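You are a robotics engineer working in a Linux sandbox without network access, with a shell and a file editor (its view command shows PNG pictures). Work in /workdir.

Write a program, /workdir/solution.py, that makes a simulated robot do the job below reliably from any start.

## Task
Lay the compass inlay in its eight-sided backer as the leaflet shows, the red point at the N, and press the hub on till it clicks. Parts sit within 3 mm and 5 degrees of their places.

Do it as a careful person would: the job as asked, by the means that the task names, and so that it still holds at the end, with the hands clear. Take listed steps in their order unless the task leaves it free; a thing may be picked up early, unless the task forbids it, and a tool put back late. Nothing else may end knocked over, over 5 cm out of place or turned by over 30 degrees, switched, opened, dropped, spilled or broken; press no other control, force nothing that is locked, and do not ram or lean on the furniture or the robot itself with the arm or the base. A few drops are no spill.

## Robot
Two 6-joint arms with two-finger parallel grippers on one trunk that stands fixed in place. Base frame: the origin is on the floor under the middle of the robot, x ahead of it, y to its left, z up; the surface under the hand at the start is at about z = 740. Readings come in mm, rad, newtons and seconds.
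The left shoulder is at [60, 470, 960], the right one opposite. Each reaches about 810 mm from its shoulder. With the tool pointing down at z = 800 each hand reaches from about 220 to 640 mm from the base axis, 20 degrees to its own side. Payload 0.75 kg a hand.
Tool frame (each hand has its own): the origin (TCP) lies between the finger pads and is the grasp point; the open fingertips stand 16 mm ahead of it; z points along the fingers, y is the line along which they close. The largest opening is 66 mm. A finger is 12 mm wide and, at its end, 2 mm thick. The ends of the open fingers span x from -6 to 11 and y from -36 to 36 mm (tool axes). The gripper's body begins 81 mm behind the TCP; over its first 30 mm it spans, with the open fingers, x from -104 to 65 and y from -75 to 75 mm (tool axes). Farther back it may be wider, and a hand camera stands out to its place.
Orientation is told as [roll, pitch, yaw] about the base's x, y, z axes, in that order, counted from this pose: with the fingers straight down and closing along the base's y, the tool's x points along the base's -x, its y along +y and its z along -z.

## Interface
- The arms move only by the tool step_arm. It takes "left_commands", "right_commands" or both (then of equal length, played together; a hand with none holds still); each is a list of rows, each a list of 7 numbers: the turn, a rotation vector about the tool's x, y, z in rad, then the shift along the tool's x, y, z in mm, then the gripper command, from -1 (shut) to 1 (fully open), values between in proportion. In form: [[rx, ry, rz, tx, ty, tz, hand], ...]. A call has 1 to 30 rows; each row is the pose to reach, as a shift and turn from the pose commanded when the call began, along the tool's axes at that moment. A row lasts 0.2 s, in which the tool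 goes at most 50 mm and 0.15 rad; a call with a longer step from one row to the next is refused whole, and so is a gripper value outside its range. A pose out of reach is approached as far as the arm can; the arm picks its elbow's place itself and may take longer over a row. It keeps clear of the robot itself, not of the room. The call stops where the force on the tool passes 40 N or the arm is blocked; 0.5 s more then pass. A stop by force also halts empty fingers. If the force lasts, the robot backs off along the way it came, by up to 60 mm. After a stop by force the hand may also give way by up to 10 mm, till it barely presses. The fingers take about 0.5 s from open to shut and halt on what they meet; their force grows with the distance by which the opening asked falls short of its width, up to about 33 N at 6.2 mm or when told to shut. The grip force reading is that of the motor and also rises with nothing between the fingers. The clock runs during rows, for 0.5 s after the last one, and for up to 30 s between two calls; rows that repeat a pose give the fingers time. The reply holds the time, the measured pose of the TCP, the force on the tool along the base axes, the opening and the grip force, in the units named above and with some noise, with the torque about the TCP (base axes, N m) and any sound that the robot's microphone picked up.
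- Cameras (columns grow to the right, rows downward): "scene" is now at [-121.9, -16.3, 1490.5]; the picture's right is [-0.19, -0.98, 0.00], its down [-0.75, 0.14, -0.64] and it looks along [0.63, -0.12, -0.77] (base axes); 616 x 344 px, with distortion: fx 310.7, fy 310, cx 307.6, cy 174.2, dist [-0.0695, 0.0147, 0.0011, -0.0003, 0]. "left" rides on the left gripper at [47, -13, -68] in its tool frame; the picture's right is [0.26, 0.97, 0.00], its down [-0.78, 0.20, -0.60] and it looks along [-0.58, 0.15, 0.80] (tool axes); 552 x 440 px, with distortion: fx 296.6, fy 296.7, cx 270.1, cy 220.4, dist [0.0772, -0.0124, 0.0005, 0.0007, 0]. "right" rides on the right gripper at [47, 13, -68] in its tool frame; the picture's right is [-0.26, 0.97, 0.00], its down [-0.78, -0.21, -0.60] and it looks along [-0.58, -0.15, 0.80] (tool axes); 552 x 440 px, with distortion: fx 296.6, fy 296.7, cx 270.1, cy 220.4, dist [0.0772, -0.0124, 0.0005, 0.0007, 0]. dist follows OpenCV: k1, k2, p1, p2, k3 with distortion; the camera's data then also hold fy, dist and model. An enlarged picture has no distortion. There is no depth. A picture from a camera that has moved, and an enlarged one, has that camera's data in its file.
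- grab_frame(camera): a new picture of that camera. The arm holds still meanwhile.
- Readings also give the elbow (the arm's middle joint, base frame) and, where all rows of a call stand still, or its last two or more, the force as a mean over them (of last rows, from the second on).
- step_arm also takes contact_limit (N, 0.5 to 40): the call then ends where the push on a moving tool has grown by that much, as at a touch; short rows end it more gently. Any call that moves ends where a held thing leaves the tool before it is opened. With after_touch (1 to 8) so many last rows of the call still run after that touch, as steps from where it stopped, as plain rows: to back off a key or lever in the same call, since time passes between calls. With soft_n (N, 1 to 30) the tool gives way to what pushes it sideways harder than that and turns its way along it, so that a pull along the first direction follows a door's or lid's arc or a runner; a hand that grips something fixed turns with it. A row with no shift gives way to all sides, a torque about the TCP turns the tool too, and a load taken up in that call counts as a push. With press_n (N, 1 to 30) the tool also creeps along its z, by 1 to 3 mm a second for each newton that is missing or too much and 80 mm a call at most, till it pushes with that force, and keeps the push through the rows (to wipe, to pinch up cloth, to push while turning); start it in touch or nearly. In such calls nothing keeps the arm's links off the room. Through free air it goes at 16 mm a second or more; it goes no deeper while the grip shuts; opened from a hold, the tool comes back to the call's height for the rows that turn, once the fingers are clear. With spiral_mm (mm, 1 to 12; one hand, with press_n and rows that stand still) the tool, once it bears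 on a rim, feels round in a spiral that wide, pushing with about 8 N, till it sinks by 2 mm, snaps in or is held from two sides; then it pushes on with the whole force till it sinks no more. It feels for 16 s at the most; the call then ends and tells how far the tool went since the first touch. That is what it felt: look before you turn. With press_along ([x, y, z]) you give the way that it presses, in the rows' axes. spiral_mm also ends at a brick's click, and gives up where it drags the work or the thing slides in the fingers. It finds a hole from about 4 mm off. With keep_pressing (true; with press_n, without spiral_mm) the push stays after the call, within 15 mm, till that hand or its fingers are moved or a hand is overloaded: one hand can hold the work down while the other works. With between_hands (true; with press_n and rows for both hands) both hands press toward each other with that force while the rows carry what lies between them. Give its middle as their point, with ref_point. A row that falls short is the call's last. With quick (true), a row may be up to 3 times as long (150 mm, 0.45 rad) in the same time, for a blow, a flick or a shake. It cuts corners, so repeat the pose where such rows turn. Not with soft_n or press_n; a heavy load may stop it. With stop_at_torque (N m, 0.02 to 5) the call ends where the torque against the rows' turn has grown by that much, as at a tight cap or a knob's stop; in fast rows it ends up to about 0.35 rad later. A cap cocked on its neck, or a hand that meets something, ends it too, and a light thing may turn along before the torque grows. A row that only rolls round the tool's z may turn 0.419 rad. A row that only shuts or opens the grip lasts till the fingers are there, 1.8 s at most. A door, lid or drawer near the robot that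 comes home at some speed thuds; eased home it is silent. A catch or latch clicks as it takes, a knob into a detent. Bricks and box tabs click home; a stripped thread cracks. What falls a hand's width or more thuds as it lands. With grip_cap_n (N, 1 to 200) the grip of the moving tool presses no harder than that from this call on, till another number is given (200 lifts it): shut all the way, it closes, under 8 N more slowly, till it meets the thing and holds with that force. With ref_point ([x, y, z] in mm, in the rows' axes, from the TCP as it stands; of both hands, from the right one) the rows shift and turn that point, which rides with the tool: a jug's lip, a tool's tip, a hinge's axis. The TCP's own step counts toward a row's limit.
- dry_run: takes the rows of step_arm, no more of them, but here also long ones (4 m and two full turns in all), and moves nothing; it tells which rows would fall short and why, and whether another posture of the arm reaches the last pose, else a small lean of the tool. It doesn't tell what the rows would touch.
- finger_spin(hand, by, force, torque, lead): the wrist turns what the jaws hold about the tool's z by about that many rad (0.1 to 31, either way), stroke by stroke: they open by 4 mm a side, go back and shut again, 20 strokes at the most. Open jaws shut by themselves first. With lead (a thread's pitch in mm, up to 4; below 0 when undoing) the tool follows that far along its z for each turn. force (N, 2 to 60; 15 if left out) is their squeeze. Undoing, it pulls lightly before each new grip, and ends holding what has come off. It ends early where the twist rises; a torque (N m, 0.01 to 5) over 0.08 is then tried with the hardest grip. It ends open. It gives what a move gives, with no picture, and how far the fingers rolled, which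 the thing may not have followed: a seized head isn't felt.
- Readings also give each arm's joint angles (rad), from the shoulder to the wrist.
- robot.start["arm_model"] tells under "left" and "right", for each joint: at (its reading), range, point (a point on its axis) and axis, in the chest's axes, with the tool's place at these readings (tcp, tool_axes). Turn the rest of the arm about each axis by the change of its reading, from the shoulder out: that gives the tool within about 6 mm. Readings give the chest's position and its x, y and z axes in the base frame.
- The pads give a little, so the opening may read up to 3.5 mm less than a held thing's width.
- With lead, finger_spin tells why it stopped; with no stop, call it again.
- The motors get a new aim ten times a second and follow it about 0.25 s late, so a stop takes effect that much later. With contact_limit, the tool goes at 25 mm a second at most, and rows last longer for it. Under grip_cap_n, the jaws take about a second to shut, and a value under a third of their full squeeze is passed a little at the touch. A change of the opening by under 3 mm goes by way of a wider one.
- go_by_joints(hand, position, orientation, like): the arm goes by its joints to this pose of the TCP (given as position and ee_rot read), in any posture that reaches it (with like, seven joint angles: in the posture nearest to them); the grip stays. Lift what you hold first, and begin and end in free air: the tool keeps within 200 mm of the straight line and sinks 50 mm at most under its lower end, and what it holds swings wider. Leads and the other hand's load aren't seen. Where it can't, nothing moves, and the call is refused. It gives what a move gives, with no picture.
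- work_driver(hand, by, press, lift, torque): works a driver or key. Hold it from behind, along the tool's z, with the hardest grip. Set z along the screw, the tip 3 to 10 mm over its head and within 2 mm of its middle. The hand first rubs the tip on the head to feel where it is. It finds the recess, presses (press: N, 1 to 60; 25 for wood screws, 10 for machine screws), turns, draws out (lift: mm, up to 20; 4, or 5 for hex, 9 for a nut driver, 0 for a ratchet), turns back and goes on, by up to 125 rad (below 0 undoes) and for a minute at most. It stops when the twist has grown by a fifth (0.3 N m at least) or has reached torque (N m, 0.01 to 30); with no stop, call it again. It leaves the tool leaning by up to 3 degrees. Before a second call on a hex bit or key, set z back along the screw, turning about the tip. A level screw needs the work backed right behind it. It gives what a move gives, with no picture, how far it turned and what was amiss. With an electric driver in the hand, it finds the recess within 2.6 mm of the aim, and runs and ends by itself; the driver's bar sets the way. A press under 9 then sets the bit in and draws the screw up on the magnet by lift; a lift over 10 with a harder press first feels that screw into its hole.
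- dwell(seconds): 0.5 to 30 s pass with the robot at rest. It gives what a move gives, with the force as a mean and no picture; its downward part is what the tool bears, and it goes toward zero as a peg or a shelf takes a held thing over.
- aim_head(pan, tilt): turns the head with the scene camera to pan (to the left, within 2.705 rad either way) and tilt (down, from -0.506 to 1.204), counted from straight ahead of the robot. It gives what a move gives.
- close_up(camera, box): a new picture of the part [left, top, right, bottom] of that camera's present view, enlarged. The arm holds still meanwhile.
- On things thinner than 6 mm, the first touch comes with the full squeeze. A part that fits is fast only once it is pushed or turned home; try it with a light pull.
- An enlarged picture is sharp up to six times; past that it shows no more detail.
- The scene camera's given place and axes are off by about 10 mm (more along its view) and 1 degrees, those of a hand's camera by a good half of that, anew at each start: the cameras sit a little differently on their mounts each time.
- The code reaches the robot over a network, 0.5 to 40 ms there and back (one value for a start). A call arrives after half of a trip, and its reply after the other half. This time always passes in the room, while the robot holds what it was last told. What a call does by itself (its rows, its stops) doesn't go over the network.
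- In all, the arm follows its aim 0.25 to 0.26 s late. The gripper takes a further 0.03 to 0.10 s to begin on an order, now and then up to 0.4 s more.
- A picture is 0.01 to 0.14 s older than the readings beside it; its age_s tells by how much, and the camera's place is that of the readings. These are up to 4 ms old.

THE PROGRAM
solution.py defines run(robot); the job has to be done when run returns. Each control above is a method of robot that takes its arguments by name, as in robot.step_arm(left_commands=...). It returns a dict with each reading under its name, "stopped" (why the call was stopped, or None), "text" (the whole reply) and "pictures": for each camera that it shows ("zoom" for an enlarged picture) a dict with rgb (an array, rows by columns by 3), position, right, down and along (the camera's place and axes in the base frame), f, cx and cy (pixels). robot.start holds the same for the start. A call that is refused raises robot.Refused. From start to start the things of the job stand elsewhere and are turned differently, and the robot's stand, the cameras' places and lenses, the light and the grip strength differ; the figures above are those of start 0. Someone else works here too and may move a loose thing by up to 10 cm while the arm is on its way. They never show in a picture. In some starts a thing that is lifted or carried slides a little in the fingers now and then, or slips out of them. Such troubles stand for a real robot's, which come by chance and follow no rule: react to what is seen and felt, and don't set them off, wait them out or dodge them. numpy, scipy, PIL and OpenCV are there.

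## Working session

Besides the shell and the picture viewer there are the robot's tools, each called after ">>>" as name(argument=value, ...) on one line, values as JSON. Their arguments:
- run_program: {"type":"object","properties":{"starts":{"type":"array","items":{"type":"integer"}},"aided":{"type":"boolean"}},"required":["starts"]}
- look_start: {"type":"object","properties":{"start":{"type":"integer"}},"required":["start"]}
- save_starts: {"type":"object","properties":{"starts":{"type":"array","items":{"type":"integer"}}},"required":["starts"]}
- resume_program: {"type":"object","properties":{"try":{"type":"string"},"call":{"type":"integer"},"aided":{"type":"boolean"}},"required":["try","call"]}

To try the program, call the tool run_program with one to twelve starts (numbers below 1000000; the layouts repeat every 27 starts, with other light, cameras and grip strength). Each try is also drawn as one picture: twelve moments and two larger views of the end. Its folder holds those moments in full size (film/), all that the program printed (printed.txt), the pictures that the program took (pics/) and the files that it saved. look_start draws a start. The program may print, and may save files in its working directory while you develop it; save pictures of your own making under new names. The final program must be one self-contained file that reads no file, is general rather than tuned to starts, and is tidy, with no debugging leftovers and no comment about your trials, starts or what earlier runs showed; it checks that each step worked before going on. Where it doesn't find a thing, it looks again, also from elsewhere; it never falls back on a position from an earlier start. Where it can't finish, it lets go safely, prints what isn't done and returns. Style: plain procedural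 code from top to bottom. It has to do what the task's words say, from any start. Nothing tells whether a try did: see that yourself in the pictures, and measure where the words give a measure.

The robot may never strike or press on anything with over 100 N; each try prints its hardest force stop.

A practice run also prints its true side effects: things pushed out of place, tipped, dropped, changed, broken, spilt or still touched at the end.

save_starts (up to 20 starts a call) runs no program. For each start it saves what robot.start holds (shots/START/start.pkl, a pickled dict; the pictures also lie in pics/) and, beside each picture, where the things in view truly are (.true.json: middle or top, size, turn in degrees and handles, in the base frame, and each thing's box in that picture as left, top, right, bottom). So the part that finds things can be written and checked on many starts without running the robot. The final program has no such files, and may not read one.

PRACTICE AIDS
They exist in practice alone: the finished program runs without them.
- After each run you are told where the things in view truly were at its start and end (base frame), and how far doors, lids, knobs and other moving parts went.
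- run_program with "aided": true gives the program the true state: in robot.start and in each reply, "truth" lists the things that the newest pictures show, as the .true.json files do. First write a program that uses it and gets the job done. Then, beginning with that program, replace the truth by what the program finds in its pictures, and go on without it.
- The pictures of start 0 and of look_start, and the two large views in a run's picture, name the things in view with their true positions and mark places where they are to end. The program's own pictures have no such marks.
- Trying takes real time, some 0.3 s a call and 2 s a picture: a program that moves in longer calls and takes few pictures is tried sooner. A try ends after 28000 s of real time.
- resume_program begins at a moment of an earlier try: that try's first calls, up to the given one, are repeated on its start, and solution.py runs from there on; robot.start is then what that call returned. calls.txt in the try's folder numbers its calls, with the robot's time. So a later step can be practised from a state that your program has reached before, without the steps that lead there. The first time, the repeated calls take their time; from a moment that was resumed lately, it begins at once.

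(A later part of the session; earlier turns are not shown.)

```bash
cd /workdir; cat src/c_arm.py src/d_survey.py
```

```text
# ---------------------------------------------------------------- the arms
def link_frames(side, joints, errors=np.zeros((7, 6))):
    """The frame of each link, last the tool's. errors: how each link truly sits on the one before."""
    roll, pitch = np.array([0, 0, -SIDES[side]]), np.array([0, 1, 0])
    links = ((0, 0, 0), UPPER_ARM, (0, 0, 0), (0, 0, FOREARM), (0, 0, 0), (0, 0, HAND))
    frames = [shifted(*SHOULDER * (1, SIDES[side], 1)) @ untwist(errors[0])]
    for axis, angle, link, error in zip((roll, pitch, pitch, roll, pitch, roll), joints, links, errors[1:]):
        frames.append(frames[-1] @ pose(axis * angle) @ shifted(*link) @ untwist(error))
    return frames


def tool_at(side, joints):
    """The tool's pose as the robot reads it at these joint angles."""
    return link_frames(side, joints)[-1]


def joints_for(side, tool):
    """The joint angles for such a pose, with the elbow up; the arm is straight where the pose is too far."""
    sign, upper = SIDES[side], norm(UPPER_ARM)
    wrist = tool[:3, 3] - HAND * tool[:3, 2] - SHOULDER * (1, sign, 1)
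    bearing, out, distance = np.arctan2(wrist[1], wrist[0]), np.hypot(*wrist[:2]), norm(wrist)
    rise = np.arctan2(out, wrist[2]) - np.arccos(min(1, (upper ** 2 + distance ** 2 - FOREARM ** 2) / (2 * upper * distance)))
    fall = np.arctan2(out - upper * np.sin(rise), wrist[2] - upper * np.cos(rise))
    lift = rise - np.arctan2(UPPER_ARM[0], UPPER_ARM[2])
    rest = (pose((0, 0, bearing)) @ pose((0, fall, 0)))[:3, :3].T @ tool[:3, :3]
    return np.array([-sign * bearing, lift, fall - lift, -sign * np.arctan2(rest[1, 2], rest[0, 2]),
                     np.arccos(np.clip(rest[2, 2], -1, 1)), -sign * np.arctan2(rest[2, 1], -rest[2, 0])])


def margin_of(joints):
    """How far the joints are inside their ranges."""
    return min((joints - JOINT_RANGE[:, 0]).min(), (JOINT_RANGE[:, 1] - joints).min())


def read_tool(reply, side):
    return pose(Rotation.from_euler("xyz", reply[side + "_ee_rot"]).as_rotvec(), reply[side + "_position"]) @ DOWN


def take_readings(arm, reply):
    arm["joints"] = joints_for(arm["side"], read_tool(reply, arm["side"]))
    arm["width"], arm["heard"] = reply[arm["side"] + "_width"], arm["heard"] + reply["text"].lower()


def tool_of(arm, joints=None):
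    """Where the tool truly is in the map, now or at these joint angles."""
    return arm["offset"] @ link_frames(arm["side"], arm["joints"] if joints is None else joints, arm["errors"])[-1]


def joints_to(arm, target):
    """The joint angles at which the tool truly has this pose."""
    joints = joints_for(arm["side"], target)
    for _ in range(4):
        joints = joints_for(arm["side"], tool_at(arm["side"], joints) @ inv(tool_of(arm, joints)) @ target)
    return joints


def reaches(arm, *targets, margin=0.0):
    return all(margin_of(joints_to(arm, target)) > margin for target in targets)


def error_slopes(arm, joints):
    """The modelled tool's pose, and how each of the links' errors turns and shifts it."""
    frames, blocks = link_frames(arm["side"], joints, arm["errors"]), []
    for frame in frames:
        axes = frame[:3, :3]
        blocks.append(np.block([[axes, np.zeros((3, 3))], [np.cross(axes.T, frames[-1][:3, 3] - frame[:3, 3]).T, axes]]))
    return frames[-1], np.hstack(blocks)


def learn_errors(arm):
    """Fit the links' errors to all that the hand camera has told of the tool's pose."""
    prior = 1 / LINK_ERRORS.ravel() ** 2
    for _ in range(2):
        weights, pull = np.diag(prior), -prior * arm["errors"].ravel()
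        for joints, expected, information, evidence in arm["sightings"]:
            tool, slopes = error_slopes(arm, joints)
            apart = np.r_[twist(tool @ inv(expected))[:3], (tool - expected)[:3, 3]]
            weights, pull = weights + slopes.T @ information @ slopes, pull + slopes.T @ (evidence - information @ apart)
        arm["covariance"] = inv(weights)
        arm["errors"] = arm["errors"] + (arm["covariance"] @ pull).reshape(7, 6)


def sag_and_friction(joints):
    """By how much each joint sinks from its command, and by how much it trails it."""
    upper, fore, hand = np.sin(np.cumsum(joints[[1, 2, 4]]) + (np.arctan2(UPPER_ARM[0], UPPER_ARM[2]), 0, 0))
    lever = (norm(UPPER_ARM) * upper + FOREARM * fore) / 500
    return np.array([0, 25.4 * lever - 5.2, 9 * fore, 0, 10 * hand - 0.7, 0]) / 1000, np.array([2, 6.2 + 8.5 * lever, 7, 3, 3.3, 3.5]) / 1000


def send(arm, aims, **options):
    """Command these joint angles, one row each."""
    for first in range(0, len(aims), 30):
        part, back = aims[first:first + 30], inv(tool_at(arm["side"], arm["aim"]))
        rows = [[*twist(back @ tool_at(arm["side"], aim)), min(arm["opening"] / 33 - 1, 1)] for aim in part]
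        reply = arm["robot"].step_arm(**{arm["side"] + "_commands": np.array(rows).tolist()}, **options)
        take_readings(arm, reply)
        arm["aim"] = part[-1]
        if reply["stopped"]:
            arm["aim"] = arm["joints"]
            raise RuntimeError(reply["stopped"])


def follow(arm, path, **options):
    """Take the arm through these joint angles, leading each joint by its sag and its friction."""
    aims, behind, slack = [arm["aim"]], arm["joints"], 0.002
    for joints in path:
        behind = np.clip(behind, joints - slack, joints + slack)
        sag, friction = sag_and_friction(joints)
        aim = joints - sag + friction * (joints - behind) / slack
        step = twist(inv(tool_at(arm["side"], aims[-1])) @ tool_at(arm["side"], aim))
        aims += list(np.linspace(aims[-1], aim, 2 + int(max(norm(step[:3]) / 0.135, norm(step[3:]) / 45)))[1:])
    send(arm, aims[1:], **options)


def straight_path(arm, targets, pace):
    """The joint angles along straight lines through these poses, about so far apart."""
    path, start = [], tool_of(arm)
    for target in targets:
        step = twist(inv(start) @ target)
        rows = 1 + int(max(norm(step[:3]) * 250, norm(step[3:])) / pace)
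        path += [joints_to(arm, start @ untwist(step * (row + 1) / rows)) for row in range(rows)]
        start = target
    return path


def glide(arm, *targets, pace=8.0):
    path = straight_path(arm, targets, pace)
    if min(map(margin_of, path)) < -0.09:
        raise RuntimeError(f"a move is out of the {arm['side']} arm's reach")
    follow(arm, path)


def lowest_point(arm, tool):
    """The height of the lowest part of the hand and of what it holds."""
    points = hand_points(arm["width"])
    if arm["held"]:
        points = np.vstack([points, carry(arm["grip"], shape_of(arm["held"])["starts"])])
    return carry(tool, points)[:, 2].min()


def lifted(arm, tool, height):
    """This pose, raised till the hand and what it holds are at least so high over the table."""
    return shifted(0, 0, max(0, TABLE + height - lowest_point(arm, tool))) @ tool


def lift_clear(arm, height=CLEAR):
    """Lift the hand and its load to this height over the table, as straight as the joints allow."""
    if lowest_point(arm, tool_of(arm)) < TABLE + height - 6:
        follow(arm, straight_path(arm, [lifted(arm, tool_of(arm), height)], 8))


def swing(arm, start, goal):
    """The tool's poses on a way by the joints, with its height changing evenly."""
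    ends = tool_of(arm, start), tool_of(arm, goal)
    rows = 3 + int(max(norm((goal - start) * (17, 14, 12, 8, 8, 8)), norm((ends[1] - ends[0])[:3, 3]) / 30) * 1.25)
    shares, heights = np.linspace(0, 1, rows + 1)[1:], [lowest_point(arm, end) for end in ends]
    shares = 0.6 * shares + 0.4 * shares ** 2 * (3 - 2 * shares)
    tools = [tool_of(arm, start + (goal - start) * share) for share in shares]
    return [shifted(0, 0, np.interp(share, (0, 1), heights) - lowest_point(arm, tool)) @ tool for share, tool in zip(shares, tools)]


def clear_route(arm, over):
    """A way to this pose that keeps off tall things: the direct one, else the best by a point further in or higher up."""
    start, goal, routes = arm["joints"], joints_to(arm, over), []
    enough = min(20, *(hand_room(arm["world"], end) - 2 for end in (tool_of(arm), over)))
    detours = [[]]
    for (x, y, z), spin in itertools.product(((380, 340, 0), (300, 420, 0), (480, 280, 0), (420, 360, 200)), (start[5], goal[5])):
        point = lifted(arm, level(x, y * SIDES[arm["side"]], TABLE, 0) @ DOWN, CLEAR + 10 + z)
        detours.append([np.r_[joints_to(arm, point)[:5], spin]])
    for detour in detours:
        stops = [start, *detour, goal]
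        route = [tool for leg in zip(stops, stops[1:]) for tool in swing(arm, *leg)]
        routes.append((sum(max(0, enough - hand_room(arm["world"], tool)) for tool in route), route))
        if routes[-1][0] == 0:
            break
    note("route", len(routes), enough, [r[0] for r in routes]) if len(routes) > 1 or enough < 10 else None
    return min(routes, key=lambda pair: pair[0])[1]


def travel(arm, target):
    """Rise clear of everything on the table, swing over and sink to the target."""
    lift_clear(arm)
    arm["offset"] = np.eye(4)
    over = lifted(arm, target, CLEAR)
    sinking = np.linspace(over, target, 2 + int((over - target)[2, 3] / 10))[1:]
    follow(arm, [joints_to(arm, tool) for tool in [*clear_route(arm, over), *sinking]])


def set_fingers(arm, opening, force=FIRM):
    arm["opening"] = opening
    send(arm, [arm["aim"]] * (3 if force == FIRM else 8), grip_cap_n=force)


def go_to(arm, tool):
    """Command a pose as the robot reads it, whatever was commanded before."""
    arm["aim"], angles = joints_for(arm["side"], tool), Rotation.from_matrix((tool @ DOWN)[:3, :3]).as_euler("xyz")
    take_readings(arm, arm["robot"].go_by_joints(hand=arm["side"], position=tool[:3, 3].tolist(), orientation=angles.tolist(),
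                                                 like=np.insert(arm["aim"], 2, 0).tolist()))


def park(arm):
    """Take the hand out of the head camera's view."""
    if lowest_point(arm, tool_of(arm)) < TABLE + 200:
        travel(arm, level(330, 330 * SIDES[arm["side"]], TABLE + 260, 0) @ DOWN)
    go_to(arm, shifted(*PARKED * (1, SIDES[arm["side"]], 1)) @ DOWN)
    arm["parked"] = True


# ---------------------------------------------------------------- the survey of the table
AREA = ((150.0, 860.0), (-660.0, 660.0))     # x and y that the head camera looks over


def overhead(position, scale):
    """An empty view from this place straight down onto the area, with scale mm to a pixel."""
    (near, far), (right, left) = AREA
    focal, size = (position[2] - TABLE) / scale, (int((far - near) / scale), int((left - right) / scale))
    lens = np.array([[focal, 0, (left - position[1]) / scale], [0, focal, (far - position[0]) / scale], [0, 0, 1]])
    return {"image": np.zeros(size + (3,), np.float32), "lens": lens, "blind": np.ones(size, bool),
            "camera": level(*position, np.pi / 2) @ DOWN}


def mosaic(views, scale):
    """Views from one place, put together as one that looks straight down."""
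    whole = overhead(views[0]["camera"][:3, 3], scale)
    for view in views:
        mapping = whole["lens"] @ whole["camera"][:3, :3].T @ view["camera"][:3, :3] @ inv(view["lens"])
        inner = np.pad(np.uint8(~view["blind"][2:-2, 2:-2]), 2)
        covered = cv2.warpPerspective(inner, mapping, whole["blind"].shape[::-1], flags=cv2.INTER_NEAREST) > 0
        whole["image"][covered] = cv2.warpPerspective(view["image"], mapping, covered.shape[::-1], flags=cv2.INTER_CUBIC)[covered]
        whole["blind"] &= ~covered
    return whole


def cropped(view, middle, radius):
    """The part of a view about a point."""
    low = np.clip(np.round(project(view, middle) - radius), 0, np.array(view["blind"].shape[::-1]) - 2 * radius).astype(int)
    part = np.s_[low[1]:low[1] + 2 * radius, low[0]:low[0] + 2 * radius]
    return dict(view, image=view["image"][part], blind=view["blind"][part], lens=view["lens"] - np.outer([*low, 0], [0, 0, 1]))


def ground(view, at, z):
    """The point at this height that shows at a pixel."""
    ray = view["camera"][:3, :3] @ inv(view["lens"]) @ (*at, 1)
    return view["camera"][:3, 3] + ray * (z - view["camera"][2, 3]) / ray[2]


def greenish(image):
    """Where a picture with evened colours shows the table, in light or in shade."""
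    red, green, blue = cv2.split(cv2.GaussianBlur(image, (0, 0), 1))
    return (green - np.maximum(red, blue) > 0.06 * green) & (green > 50) & (green < 200)


def even_colours(view, bare=True):
    """Take the light and the camera's cast out of an overhead view, by the table's colour. bare: where the table may show."""
    image, size = view["image"], (len(view["blind"]) // 5,) * 2
    some = image[~view["blind"] & bare][::7]
    greenness = some[:, 1] / (some[:, 0] + 1)
    image *= GREEN / np.median(some[greenness >= np.median(greenness)], axis=0)
    for _ in range(2):
        table = cv2.erode(np.float32(greenish(image)), np.ones((5, 5)))[..., None]
        colour, share = (cv2.blur(cv2.blur(source, size), size) for source in (image * table, table))
        image *= GREEN * (share[..., None] + 0.01) / (colour + 0.01 * GREEN)
    return view


def contrast(image):
    """Colours as they stand out from the table's, with shade counting for little."""
    root = np.sqrt(np.maximum(image, 0)) - np.sqrt(GREEN)
    return np.float32(root - 0.6 * root.mean(-1, keepdims=True))


def oddness(view, things):
    """For each pixel, by how much it differs from what these things would show."""
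    labels, colours, _ = paint(view, things)
    return ((contrast(view["image"]) - cv2.GaussianBlur(contrast(colours)[labels], (0, 0), 0.8)) ** 2).sum(2) * ~view["blind"]


def best_match(view, odd, parts, middle, roam, turns):
    """Shift and turn things about a point, to where they explain most of what is odd in the view: (gain, motion)."""
    radius = 92 if parts[0]["kind"] == "backer" else 42
    window, patch = cropped(view, middle, radius + roam), cropped(view, middle, radius)
    seen = contrast(window["image"]) * ~window["blind"][..., None]
    seen = np.dstack([2 * seen, cropped(dict(view, image=odd), middle, radius + roam)["image"] - (seen ** 2).sum(2)])
    best = (-np.inf, np.eye(4))
    for angle in np.linspace(0, 2 * np.pi, turns, endpoint=False):
        motion = level(*middle, angle) @ shifted(*-middle)
        labels, colours, _ = paint(patch, [dict(part, pose=motion @ part["pose"]) for part in parts])
        model = cv2.GaussianBlur(np.dstack([contrast(colours)[labels], np.float32(labels > 0)]), (0, 0), 0.8)
        gains = cv2.matchTemplate(seen, model, cv2.TM_CCORR) - (model[..., :3] ** 2).sum()
        if gains.max() > best[0]:
            corner = np.array(np.unravel_index(gains.argmax(), gains.shape)[::-1])
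            best = (gains.max(), shifted(*(ground(window, project(patch, middle) + corner, middle[2]) - middle)) @ motion)
    return best


def settle(view, things, members, spread):
    """Fit things that move as one to a view."""
    group = new_group(members, shifted(*corners_of(members[0]).mean(0)), spread)
    search(view, things, group, 400)
    refine(view, things, [group], (4, 3, 2))


def hand_to_camera(view, group):
    """Put a group back, and move the camera so that it sees the same."""
    back = inv(motion_of(group, group["moved"]))
    view["camera"] = back @ view["camera"]
    move_things(group["members"], back)


def level_by(view, backer):
    """Correct an overhead view's tilt and height roughly, so that the backer shows flat on the table and at its true size."""
    group, eye = new_group([backer], backer["pose"], (0.02, 0.02, 0.02, 4, 4, 20)), view["camera"][:3, 3]
    search(view, [backer], group)
    refine(view, [backer], [group], (8, 6, 4, 3, 2, 2))
    motion = level(0, 0, TABLE, yaw_of(backer["pose"])) @ inv(backer["pose"])
    motion = shifted(*(eye - carry(motion, eye))[:2], 0) @ motion
    view["camera"], backer["pose"] = motion @ view["camera"], motion @ backer["pose"]


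def true_up(view, things):
    """Correct the same finely, by the known sizes of all things that lie flat."""
    whole = new_group(things, shifted(500, 0, TABLE), (0.02, 0.02, 0, 0, 0, 15))
    refine(view, things, [whole] + [new_group([thing], shifted(*thing["pose"][:3, 3]), (0, 0, 0.05, 30, 30, 0)) for thing in things], (3, 2, 2))
    hand_to_camera(view, whole)


def find_backer(view, rough, assembly):
    """Move the backer, with what sits in it, to where it is in the view."""
    warm = np.uint8(~greenish(rough["image"]) & (rough["image"][..., 0] > 1.25 * rough["image"][..., 2]))
    outlines = cv2.findContours(cv2.morphologyEx(warm, cv2.MORPH_CLOSE, np.ones((7, 7))), cv2.RETR_EXTERNAL, cv2.CHAIN_APPROX_SIMPLE)[0]
    depth = cv2.distanceTransform(np.pad(cv2.drawContours(warm, outlines, -1, 1, -1), 1), cv2.DIST_L2, 5)[1:-1, 1:-1]
    middle = ground(rough, np.unravel_index(depth.argmax(), depth.shape)[::-1], TABLE + PLATE)
    move_things(assembly, shifted(*(middle - assembly[0]["pose"][:3, 3])[:2], 0))
    move_things(assembly, best_match(rough, oddness(rough, []), assembly, middle, 25, 72)[1])
    settle(view, assembly, assembly, (0, 0, 0.04, 5, 5, 0))


def cells(points):
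    """The rows and columns of points in the maps of the table, which have a cell for each mm."""
    index = np.clip(np.round(np.asarray(points)[:, :2] - [AREA[0][0], AREA[1][0]]), 0, np.ptp(AREA, axis=1) - 1).astype(int)
    return index[:, 0], index[:, 1]


def empty_map():
    return np.zeros(np.ptp(AREA, axis=1).astype(int), np.float32)


def cover(grid, points, value):
    """Fill what lies between these points in a map."""
    return cv2.fillConvexPoly(grid, cv2.convexHull(np.int32(np.c_[cells(points)][:, ::-1])), float(value))


def height_map(things, margin=0.5):
    """How high these things stand over the table, each grown by a margin."""
    heights = empty_map()
    for corners in sorted((corners_of(thing) for thing in things), key=lambda points: points[:, 2].max()):
        cover(heights, np.vstack([corners + step for step in raised(polygon(margin), 0)]), corners[:, 2].max() - TABLE)
    return heights


def runs_into(heights, points):
    """Whether some of these points lie well inside of what is on the table."""
    return np.mean(points[:, 2] - TABLE < heights[cells(points)] - 4) > 0.01


def come_to_rest(view, heights, piece):
    """Slide a piece along the view's line of sight, to where it lies on what is under it."""
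    points = carry(piece["pose"], edge_points(piece["kind"]))
    ray = view["camera"][:3, 3] - points.mean(0)
    for rise in TABLE - points[:, 2].min() + np.arange(0, 45):
        moved = points + rise * ray / ray[2]
        if not runs_into(heights, moved):
            break
    piece["pose"] = shifted(*(rise * ray / ray[2])) @ piece["pose"]
    if tilt_of(base_of(piece)) < 0.09 and moved[:, 2].min() < TABLE + 0.5:
        piece["pose"] = flattened(piece)


def identify(view, rough, things, at, kinds, tumbled):
    """The piece of one of these kinds that shows about a pixel of the rough view, or None. Unless tumbled, it lies upright."""
    heights = cv2.erode(height_map(things), np.ones((5, 5)))
    support = heights[cells([ground(rough, at, TABLE + PLATE + HEIGHT)])][0] * tumbled
    middle, odd, guesses = ground(rough, at, TABLE + support + HEIGHT / 2), oddness(rough, things), []
    for kind in kinds:
        for stance in stances(kind)[:4 - (kind in BORDERS) if tumbled else 1]:
            start = new_thing(kind, shifted(*middle[:2], TABLE + support) @ stance)
            gain, motion = best_match(rough, odd, [start], middle, 24, 1 if kind == "hub" and stance[2, 2] > 0.9 else 36)
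            guesses.append((gain, new_thing(kind, motion @ start["pose"])))
    guesses = sorted(guesses, key=lambda guess: -guess[0])[:6]
    pieces = [piece for gain, piece in guesses if gain > max(300, 0.6 * guesses[0][0])]
    pieces += [new_thing(piece["kind"], piece["pose"] @ level(0, 0, 0, np.pi)) for piece in pieces if piece["kind"] in BORDERS and stance_of(piece) == 0]
    near, fits = cropped(view, middle, 130), []
    for piece in pieces:
        settle(near, things + [piece], [piece], (0, 0, 0.06, 3, 3, 0))
        for tipped in range(1 + tumbled):
            if tipped:
                piece = dict(piece)
                settle(near, things + [piece], [piece], (0.2, 0.2, 0.1, 4, 4, 0))
            if tumbled:
                come_to_rest(view, heights, piece)
            share, count = agreement(near, things + [piece], [piece])
            if share > (0.7 if tumbled else 0.8) and count > 25 and not runs_into(heights, carry(piece["pose"], edge_points(piece["kind"]))):
                fits.append((oddness(near, things + [piece]).sum() + 1500 * (1 - share) + 200 * tipped, piece))
    best = min(fits, key=lambda fit: fit[0], default=(np.inf, None))
    return best[1] if best[0] < oddness(near, things).sum() and (not tumbled or stands_alone(rough, things, best[1])) else None


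def stands_alone(view, things, piece):
    """Whether a piece accounts for the spot where it shows, and isn't just a part of something else."""
    inside, around = shown(view, [piece], 0), shown(view, [piece], 9) & ~shown(view, [piece], 3) & ~view["blind"]
    return (oddness(view, things + [piece])[inside].sum() < 0.35 * oddness(view, things)[inside].sum()
            and (greenish(view["image"]) | shown(view, things, 1))[around].sum() > 0.5 * around.sum())


def shown(view, things, margin):
    """Where in a view the things show, and so many pixels around them."""
    return cv2.dilate(np.uint8(paint(view, things)[0] > 0), np.ones((2 * margin + 1,) * 2)) > 0


def missing_from(things):
    kinds = [kind for kind, _, _ in PLACES]
    for thing in things[1:]:
        kinds.remove(thing["kind"])
    return kinds


def find_pieces(view, rough, things, tumbled):
    """Add to things those of the missing pieces that account for what else stands out in the view."""
    table = cv2.morphologyEx(np.uint8(greenish(rough["image"])), cv2.MORPH_OPEN, np.ones((3, 3)))
    surface = cv2.morphologyEx(table, cv2.MORPH_OPEN, np.ones((15, 15))) | shown(rough, things[:1], 0)
    untried = cv2.fillConvexPoly(np.zeros_like(table), cv2.convexHull(cv2.findNonZero(surface)), 1) & ~rough["blind"]
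    alone = cv2.blur(np.float32(table | shown(rough, things, 3)), (41, 41))
    for _ in range(12 if tumbled else 60):
        odd = cv2.blur(oddness(rough, things), (3, 3)) if tumbled else 1
        depth = cv2.distanceTransform(np.uint8(untried & np.where(shown(rough, things, 2), odd > 2, 1 - table)), cv2.DIST_L2, 3)
        promise = np.minimum(depth, 8) * (depth > 3.2) * alone ** 2 * np.minimum(odd, 10)
        wanted = missing_from(things)
        if promise.max() < 0.5 or not wanted:
            break
        at = np.unravel_index(promise.argmax(), depth.shape)[::-1]
        piece = identify(view, rough, things, at, sorted(set(wanted) | (set() if tumbled else twins(wanted))), tumbled)
        cv2.circle(untried, tuple(map(int, at)), 12, 0, -1)
        if piece is not None and piece["kind"] in wanted:
            things.append(piece)


def twins(kinds):
    """The kinds that differ from these by their colour alone."""
    return {other for kind in kinds if kind in PIECES for other in PIECES if PIECES[other][0] == PIECES[kind][0]}
```

```bash
cd /workdir; cat src/e_hand.py src/f_world.py
```

```text
# ---------------------------------------------------------------- the hand cameras
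def true_mount(picture, tool, width):
    """Where the camera truly sits on the tool, from how the fingers show in its picture."""
    fits = []
    for _ in range(4):
        view, fingers = new_view(picture), [dict(new_thing("fingers", np.eye(4), width), lowest=-10)]
        view["camera"] = inv(tool) @ view["camera"]
        group = new_group(fingers, view["camera"], (0.007, 0.007, 0.007, 4, 4, 8))
        search(view, fingers, group)
        refine(view, fingers, [group], (5, 4, 3, 2, 2))
        hand_to_camera(view, group)
        fits.append((agreement(view, fingers, fingers, 1.5)[0], view["camera"]))
    return max(fits, key=lambda fit: fit[0])[1]


def finger_shadow(lens, size, mount, width):
    """Where the fingers hide the picture."""
    mask = np.zeros(size, np.uint8)
    for rings in finger_rings(width, 62, 0):
        fill(mask, [cv2.convexHull(np.float32(pixels(lens, carry(inv(mount), rings.reshape(-1, 3)))))[:, 0]], 1)
    return cv2.dilate(mask, np.ones((9, 9))) > 0


def new_arm(world, side):
    robot = world["robot"]
    arm = {"world": world, "robot": robot, "side": side, "opening": 66.0, "heard": "", "held": None, "grip": None, "parked": False,
           "errors": np.zeros((7, 6)), "covariance": np.diag(LINK_ERRORS.ravel() ** 2), "sightings": [], "offset": np.eye(4)}
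    take_readings(arm, robot.start)
    arm["aim"], arm["mount"] = arm["joints"], None
    return arm


def assembly_of(world):
    return [thing for thing in world["things"] if thing["kind"] == "backer" or thing["place"] is not None]


def loose_in(world):
    return [thing for thing in world["things"] if thing["kind"] != "backer" and thing["place"] is None]


def group_of(members, doubt, flat=False):
    """A piece, or the backer with what sits in it, whose pose may be off by about so much."""
    first = members[0]
    turn, tipping = doubt / (150 if first["kind"] == "backer" else 40), not (flat or lies_flat(first))
    return new_group(members, shifted(*corners_of(first).mean(0)), (turn * tipping, turn * tipping, turn, doubt, doubt, doubt * tipping))


def fit_again(view, things, members, doubt, flat=False):
    """Seek things that aren't where they were thought to be. They stay as they were if they aren't found."""
    before = [thing["pose"] for thing in members]
    for _ in range(2):
        group = group_of(members, doubt, flat)
        search(view, things, group)
        refine(view, things, [group])
        if agreement(view, things, members, 3)[0] > FITS:
            return True
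        for thing, old in zip(members, before):
            thing["pose"] = old
    return False


def leniency(world):
    """By how much a match may be poorer and still count, once troubles keep the job from getting on."""
    return 0.04 * max(0, world["troubles"] - 2)


def fit_held(view, arm, things):
    """Measure how the held piece sits in the fingers: it may have slid along the pads, or tipped between them."""
    tool, spin, fits = view["camera"] @ inv(arm["mount"]), arm["held"]["kind"] != "hub", []
    # The hub's side mirrors what is round it, and in the hand's shadow a piece's side may be as bright as its top.
    piece = dict(arm["held"], pose=tool @ arm["grip"], lowest=-1 if spin else HUB_SIDE - 1, plain=spin)
    spreads = ((0.005, 0.007, 0.007 * spin, 4, 0.4, 0.5), (0.008, 0.04, 0.015 * spin, 6, 0.5, 2), (0.015, 0.2, 0.04 * spin, 8, 0.8, 4),
               (0.02, 0.5, 0.08 * spin, 14, 1, 8), (0.25, 0.1, 0.25 * spin, 3, 3, 3))
    usual = max(agreement(view, things + [piece], [piece])[1], 60)
    for rank, slide in [(0, slide) for slide in (0, 3, -3, 6, -6, 9, -9)] + [(rank, None) for rank in range(len(spreads))]:
        piece["pose"] = tool @ shifted(slide or 0, 0, 0) @ arm["grip"]
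        group = new_group([piece], tool @ shifted(*FINGERTIP), spreads[rank])
        if slide is None:
            search(view, things + [piece], group)
        refine(view, things + [piece], [group])
        share, count = agreement(view, things + [piece], [piece], 1.0)
        slid = norm((piece["pose"] - tool @ arm["grip"])[:3, 3])
        fits.append((share * min(1, count / usual) - 0.04 * rank - 0.008 * min(slid, 5), piece["pose"]))
        if slide is None and max(fit[0] for fit in fits) > 0.88:
            break
    score, found = max(fits, key=lambda fit: fit[0])
    note("held", [fit[0] for fit in fits])
    holds = score > FITS - 0.15 - leniency(arm["world"])
    if holds:
        arm["grip"] = inv(tool) @ found
    arm["held"]["pose"] = tool @ arm["grip"]
    return holds


def look(world, arm):
    """Take a picture with the hand camera, and correct by it the arm, what it holds and the things in view."""
    view = new_view(world["robot"].grab_frame(camera=arm["side"])["pictures"][arm["side"]])
    arm["offset"] = np.eye(4)
    expected, slopes = error_slopes(arm, arm["joints"])
    view["camera"] = expected @ arm["mount"]
    view["blind"] |= finger_shadow(view["lens"], view["blind"].shape, arm["mount"], arm["width"])
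    things = [thing for thing in world["things"] if thing is not arm["held"]]
    if arm["held"]:
        view["holds"] = fit_held(view, arm, things)
        view["clear"], view["blind"] = view["blind"], view["blind"] | shown(view, [arm["held"]], 5)
    prior = 2 * slopes @ arm["covariance"] @ slopes.T + np.diag([0.005] * 3 + [0.8] * 3) ** 2
    whole = new_group(things, shifted(*expected[:3, 3]), prior)
    groups = [group_of(members, members[0]["doubt"]) for members in [[thing] for thing in loose_in(world) if thing is not arm["held"]] + [assembly_of(world)]]
    search(view, things, whole)
    groups = [group for group in groups if in_view(view, group["members"][0])]
    seated = assembly_of(world)[1:]
    plays = [new_group([piece], piece["pose"], (0, 0, 0.006, 0.6, 0.6, 0.2)) for piece in seated if in_view(view, piece)]
    spread = refine(view, things, [whole] + groups + plays, (8, 6, 4, 3, 2, 2))[:6, :6]
    hand_to_camera(view, whole)
    view["found"], good = [], 0
    for members in (group["members"] for group in groups):
        share, count = agreement(view, things, members)
        if count > 25 and (share > FITS or fit_again(view, things, members, 8) or share > FITS - leniency(world)):
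            view["found"].append(members[0])
            members[0]["doubt"], good = 1.0, good + count * (share > FITS)
        elif count > 80:
            world["stale"] = True
    for piece in seated:
        piece["pose"] = seat_of(world, piece["place"])
    if good > 100:
        add_sighting(arm, expected, view["camera"] @ inv(arm["mount"]), prior, spread)
    arm["offset"] = view["camera"] @ inv(arm["mount"]) @ inv(tool_of(arm))
    return view


def add_sighting(arm, expected, found, prior, spread):
    """Keep what a picture told of the tool's pose beyond what was expected of it."""
    information = inv(spread) - inv(prior)
    evidence = inv(spread) @ np.r_[twist(found @ inv(expected))[:3], (found - expected)[:3, 3]]
    blur = inv(np.eye(6) + information @ np.diag([0.003] * 3 + [0.5] * 3) ** 2)
    arm["sightings"].append((arm["joints"], expected, blur @ information, blur @ evidence))
    learn_errors(arm)


def sees(view, thing):
    return any(thing is other for other in view["found"])


# ---------------------------------------------------------------- the map
def aim_head(robot, wander):
    """Turn the head to the table, off its middle by up to so much."""
    pan, tilt = (0, 0.8) + RANDOM.uniform(-wander, wander, 2)
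    robot.aim_head(pan=float(pan), tilt=float(tilt))


def head_views(robot):
    """The whole picture of the head camera, and enlarged ones that cover the area."""
    whole = new_view(robot.grab_frame(camera="scene")["pictures"]["scene"])
    size = np.array(whole["blind"].shape[::-1])
    corners = project(whole, [(x, y, TABLE) for x in (AREA[0][0] + 50, AREA[0][1] - 20) for y in AREA[1]])
    low, high, box = np.maximum(corners.min(0), 0), np.minimum(corners.max(0), size), size * whole["lens"][0, 0] / 1100
    starts = [np.linspace(low[k], high[k] - box[k], int(np.ceil((high - low)[k] / (box[k] - 6)))) for k in (0, 1)]
    return [whole] + [new_view(robot.close_up(camera="scene", box=[int(value) for value in (x, y, x + box[0], y + box[1])])["pictures"]["zoom"])
                      for x, y in itertools.product(*starts)]


def still_there(view, things, members):
    """Fit things anew where they were last seen; false if they aren't there."""
    if agreement(view, things, members)[0] < 0.8:
        fit_again(view, things, members, 6, True)
    refine(view, things, [group_of(members, 2, True)], (3, 2, 2))
    return agreement(view, things, members)[0] > 0.72


def clicked(world):
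    """Whether the hub has been heard to click on, and not to come off again."""
    heard = world["arms"]["left"]["heard"]
    return max(heard.rfind("snap"), heard.rfind("click")) > heard.rfind("pop")


def stays_seated(world, rough, piece):
    """Whether the backer looks more as it would with this piece in its place than without it."""
    near, others = cropped(rough, piece["pose"][:3, 3], 50), [thing for thing in world["things"] if thing is not piece]
    return clicked(world) if piece["kind"] == "hub" else oddness(near, world["things"]).sum() < oddness(near, others).sum()


def forget(world, piece):
    world["things"] = [thing for thing in world["things"] if thing is not piece]
    world["last seen"][piece["kind"]] = piece["pose"][:2, 3]


def cleared(view, empty):
    """A view in which all that shows the same without the kit is painted over like the table."""
    same = cv2.blur(norm(view["image"] - empty, axis=2), (3, 3)) < 20
    return dict(view, image=np.where(same[..., None], GREEN, view["image"]))


def survey(world):
    """With the hands out of the way, find the backer and the pieces with the head camera."""
    for arm in world["arms"].values():
        if not arm["parked"]:
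            park(arm)
    first = world["head"] is None
    views = head_views(world["robot"])
    view, rough = (even_colours(mosaic(views, scale)) for scale in (1.0, 2.0))
    backer, given = world["things"][0], view["camera"]
    if not first:
        view["camera"] = rough["camera"] = world["head"] @ given
    if first or not still_there(view, assembly_of(world), assembly_of(world)):
        find_backer(view, rough, assembly_of(world))
    if first:
        level_by(view, backer)
        rough["camera"] = view["camera"]
    if agreement(view, assembly_of(world), [backer])[0] < (0.8 if first else 0.5):
        aim_head(world["robot"], 0.12)
        raise RuntimeError("the backer isn't found")
    for piece in world["things"][1:]:
        if not (still_there(view, world["things"], [piece]) if piece["place"] is None else stays_seated(world, rough, piece)):
            forget(world, piece)
    find_pieces(view, rough, world["things"], False)
    find_pieces(*((view, rough) if first else map(cleared, (view, rough), world["empty"])), world["things"], True)
    if first:
        true_up(view, world["things"])
        rough["camera"], world["head"] = view["camera"], view["camera"] @ inv(given)
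        world["home"] = backer["pose"][:2, 3].copy()
        world["empty"] = [np.where(shown(each, world["things"], 2)[..., None], GREEN, each["image"]) for each in (view, rough)]
    for thing in world["things"]:
        thing["unsure"] &= not first
        thing["doubt"] = 1.0 if thing["place"] is not None or lies_flat(thing) else 6.0
    map_table(world, rough)
    world["stale"] = False


def shows_surely(world, view, piece):
    return agreement(view, world["things"], [piece])[0] > SURE - leniency(world)


def find_by_hand(world, arm):
    """Add those of the missing pieces that a picture of the hand camera shows in front of the stand."""
    seen, known, views = look(world, arm), len(world["things"]), []
    for scale in (1, 2):
        view, bare = mosaic([seen], scale), world["bare"][::-scale, ::-scale]
        view["blind"][int(project(view, (STAND, 0, TABLE))[1]):] = True
        if np.mean(bare & ~view["blind"]) < 0.005:
            return
        views.append(even_colours(view, bare))
    find_pieces(*views, world["things"], True)
    world["things"][known:] = [dict(piece, hidden=True, doubt=4.0) for piece in world["things"][known:] if shows_surely(world, seen, piece)]


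def seek(world):
    """Look for missing pieces from elsewhere: with the hand cameras, round where one was last seen and then farther afield."""
    for away in (0, 40, 70, 70, 110, 150, 200, 250, 300, 350):
        if not missing_from(world["things"]):
            break
        spot = world["last seen"].get(missing_from(world["things"])[0], world["home"]) + away * unit(RANDOM.normal(size=2))
        arm = world["arms"]["left" if spot[1] > 0 else "right"]
        tools = [level(*spot, TABLE + TALL + 30, k * np.pi / 4) @ DOWN @ shifted(back, 0, 0) for back in (90, 170) for k in RANDOM.permutation(8)]
        tools = [tool for tool in tools if tool[0, 3] > STAND + 70 and reaches(arm, tool, margin=0.05)]
        if tools:
            take_turn(world, arm)
            arm["opening"] = 66.0
            travel(arm, tools[0])
            find_by_hand(world, arm)
    world["stale"], world["lost"] = False, len(missing_from(world["things"]))


def room_map(blocked):
    """How far each cell is from the nearest blocked one."""
    return cv2.distanceTransform(np.uint8(~blocked), cv2.DIST_L2, 5)


def map_table(world, rough):
    """Note where the table is bare, and how far each pixel of the head camera is from things that may be tall."""
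    bare = np.uint8(greenish(rough["image"]) | shown(rough, world["things"], 5))
    brightest, dimmest = rough["image"].max(2), rough["image"].min(2)
    grey = (brightest - dimmest < 0.2 * brightest) & (brightest > 85) & (brightest < 215)
    tall = ~(bare | cv2.morphologyEx(np.uint8(grey), cv2.MORPH_OPEN, np.ones((7, 7)))).astype(bool)
    tall[int(project(rough, (STAND + 60, 0, TABLE))[1]):] = False
    tall = cv2.morphologyEx(np.uint8(tall), cv2.MORPH_OPEN, np.ones((2, 2)))
    tall = cv2.morphologyEx(cv2.morphologyEx(tall, cv2.MORPH_CLOSE, np.ones((9, 9))), cv2.MORPH_OPEN, np.ones((9, 9))) > 0
    x, y = np.meshgrid(*(np.arange(*span) for span in AREA), indexing="ij")
    at = project(rough, np.stack([x, y, np.full(x.shape, TABLE)], -1))
    world["bare"] = look_up(cv2.morphologyEx(bare, cv2.MORPH_CLOSE, np.ones((3, 3))), at, cv2.INTER_NEAREST) > 0
    world["room"] = dict(rough, image=2 * np.minimum(room_map(tall), 100) - 2 * room_map(~tall))


def heights_round(world, piece):
    """How high the things on the table are, with a wider margin round the other loose pieces."""
    held = [arm["held"] for arm in world["arms"].values()]
    known = assembly_of(world) + [piece] * (not any(piece is other for other in held))
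    return np.maximum(height_map(known), height_map([other for other in loose_in(world) if other is not piece], 3))


@functools.lru_cache(maxsize=256)
def hand_points(width):
    """Points on the fingers, the camera, the gripper's body and the wrist, in the tool frame."""
    rings = np.vstack(finger_rings(width, 0, 4, 9, 15, 22, 32, 46, 62))
    camera = list(itertools.product((30, 66), (-30, 0, 30), (-62,)))
    body = list(itertools.product((-104, -60, -20, 20, 65), (-75, -37, 0, 37, 75), (-77, -115)))
    wrist = list(itertools.product((-50, 50), (-50, 50), (-160, -200)))
    return np.vstack([rings.reshape(-1, 3), ((rings + np.roll(rings, 1, 1)) / 2).reshape(-1, 3), camera, body, wrist])


def hand_fits(arm, heights, tool, opening):
    """Whether the hand keeps off the things on the table and, as the robot reckons it, off the stand."""
    points = carry(tool, hand_points(opening))
    if (points[:, 2] - TABLE - heights[cells(points)]).min() < 2.5:
        return False
    if points[:, 0].min() < STAND + 40:
        points = carry(tool_at(arm["side"], joints_to(arm, tool)), hand_points(opening))
    return ((points[:, 0] > STAND) | (points[:, 2] > TABLE + STAND_TOP)).all()


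def hand_room(world, tool):
    """How far the hand is from where the head camera can't rule out something tall; below 0 if it is in there."""
    points = carry(tool, hand_points(66))
    if world["room"] is None:
        return 100
    rooms = [look_up(world["room"]["image"], project(world["room"], where)[None])[0] for where in (points, raised(points[:, :2], TABLE))]
    return np.max(rooms + [points[:, 2] - TABLE - TALL], axis=0).min()


def take_turn(world, arm):
    """Only one hand at a time is over the table."""
    for other in world["arms"].values():
        if other is not arm and not other["parked"]:
            park(other)
    arm["parked"] = False
```

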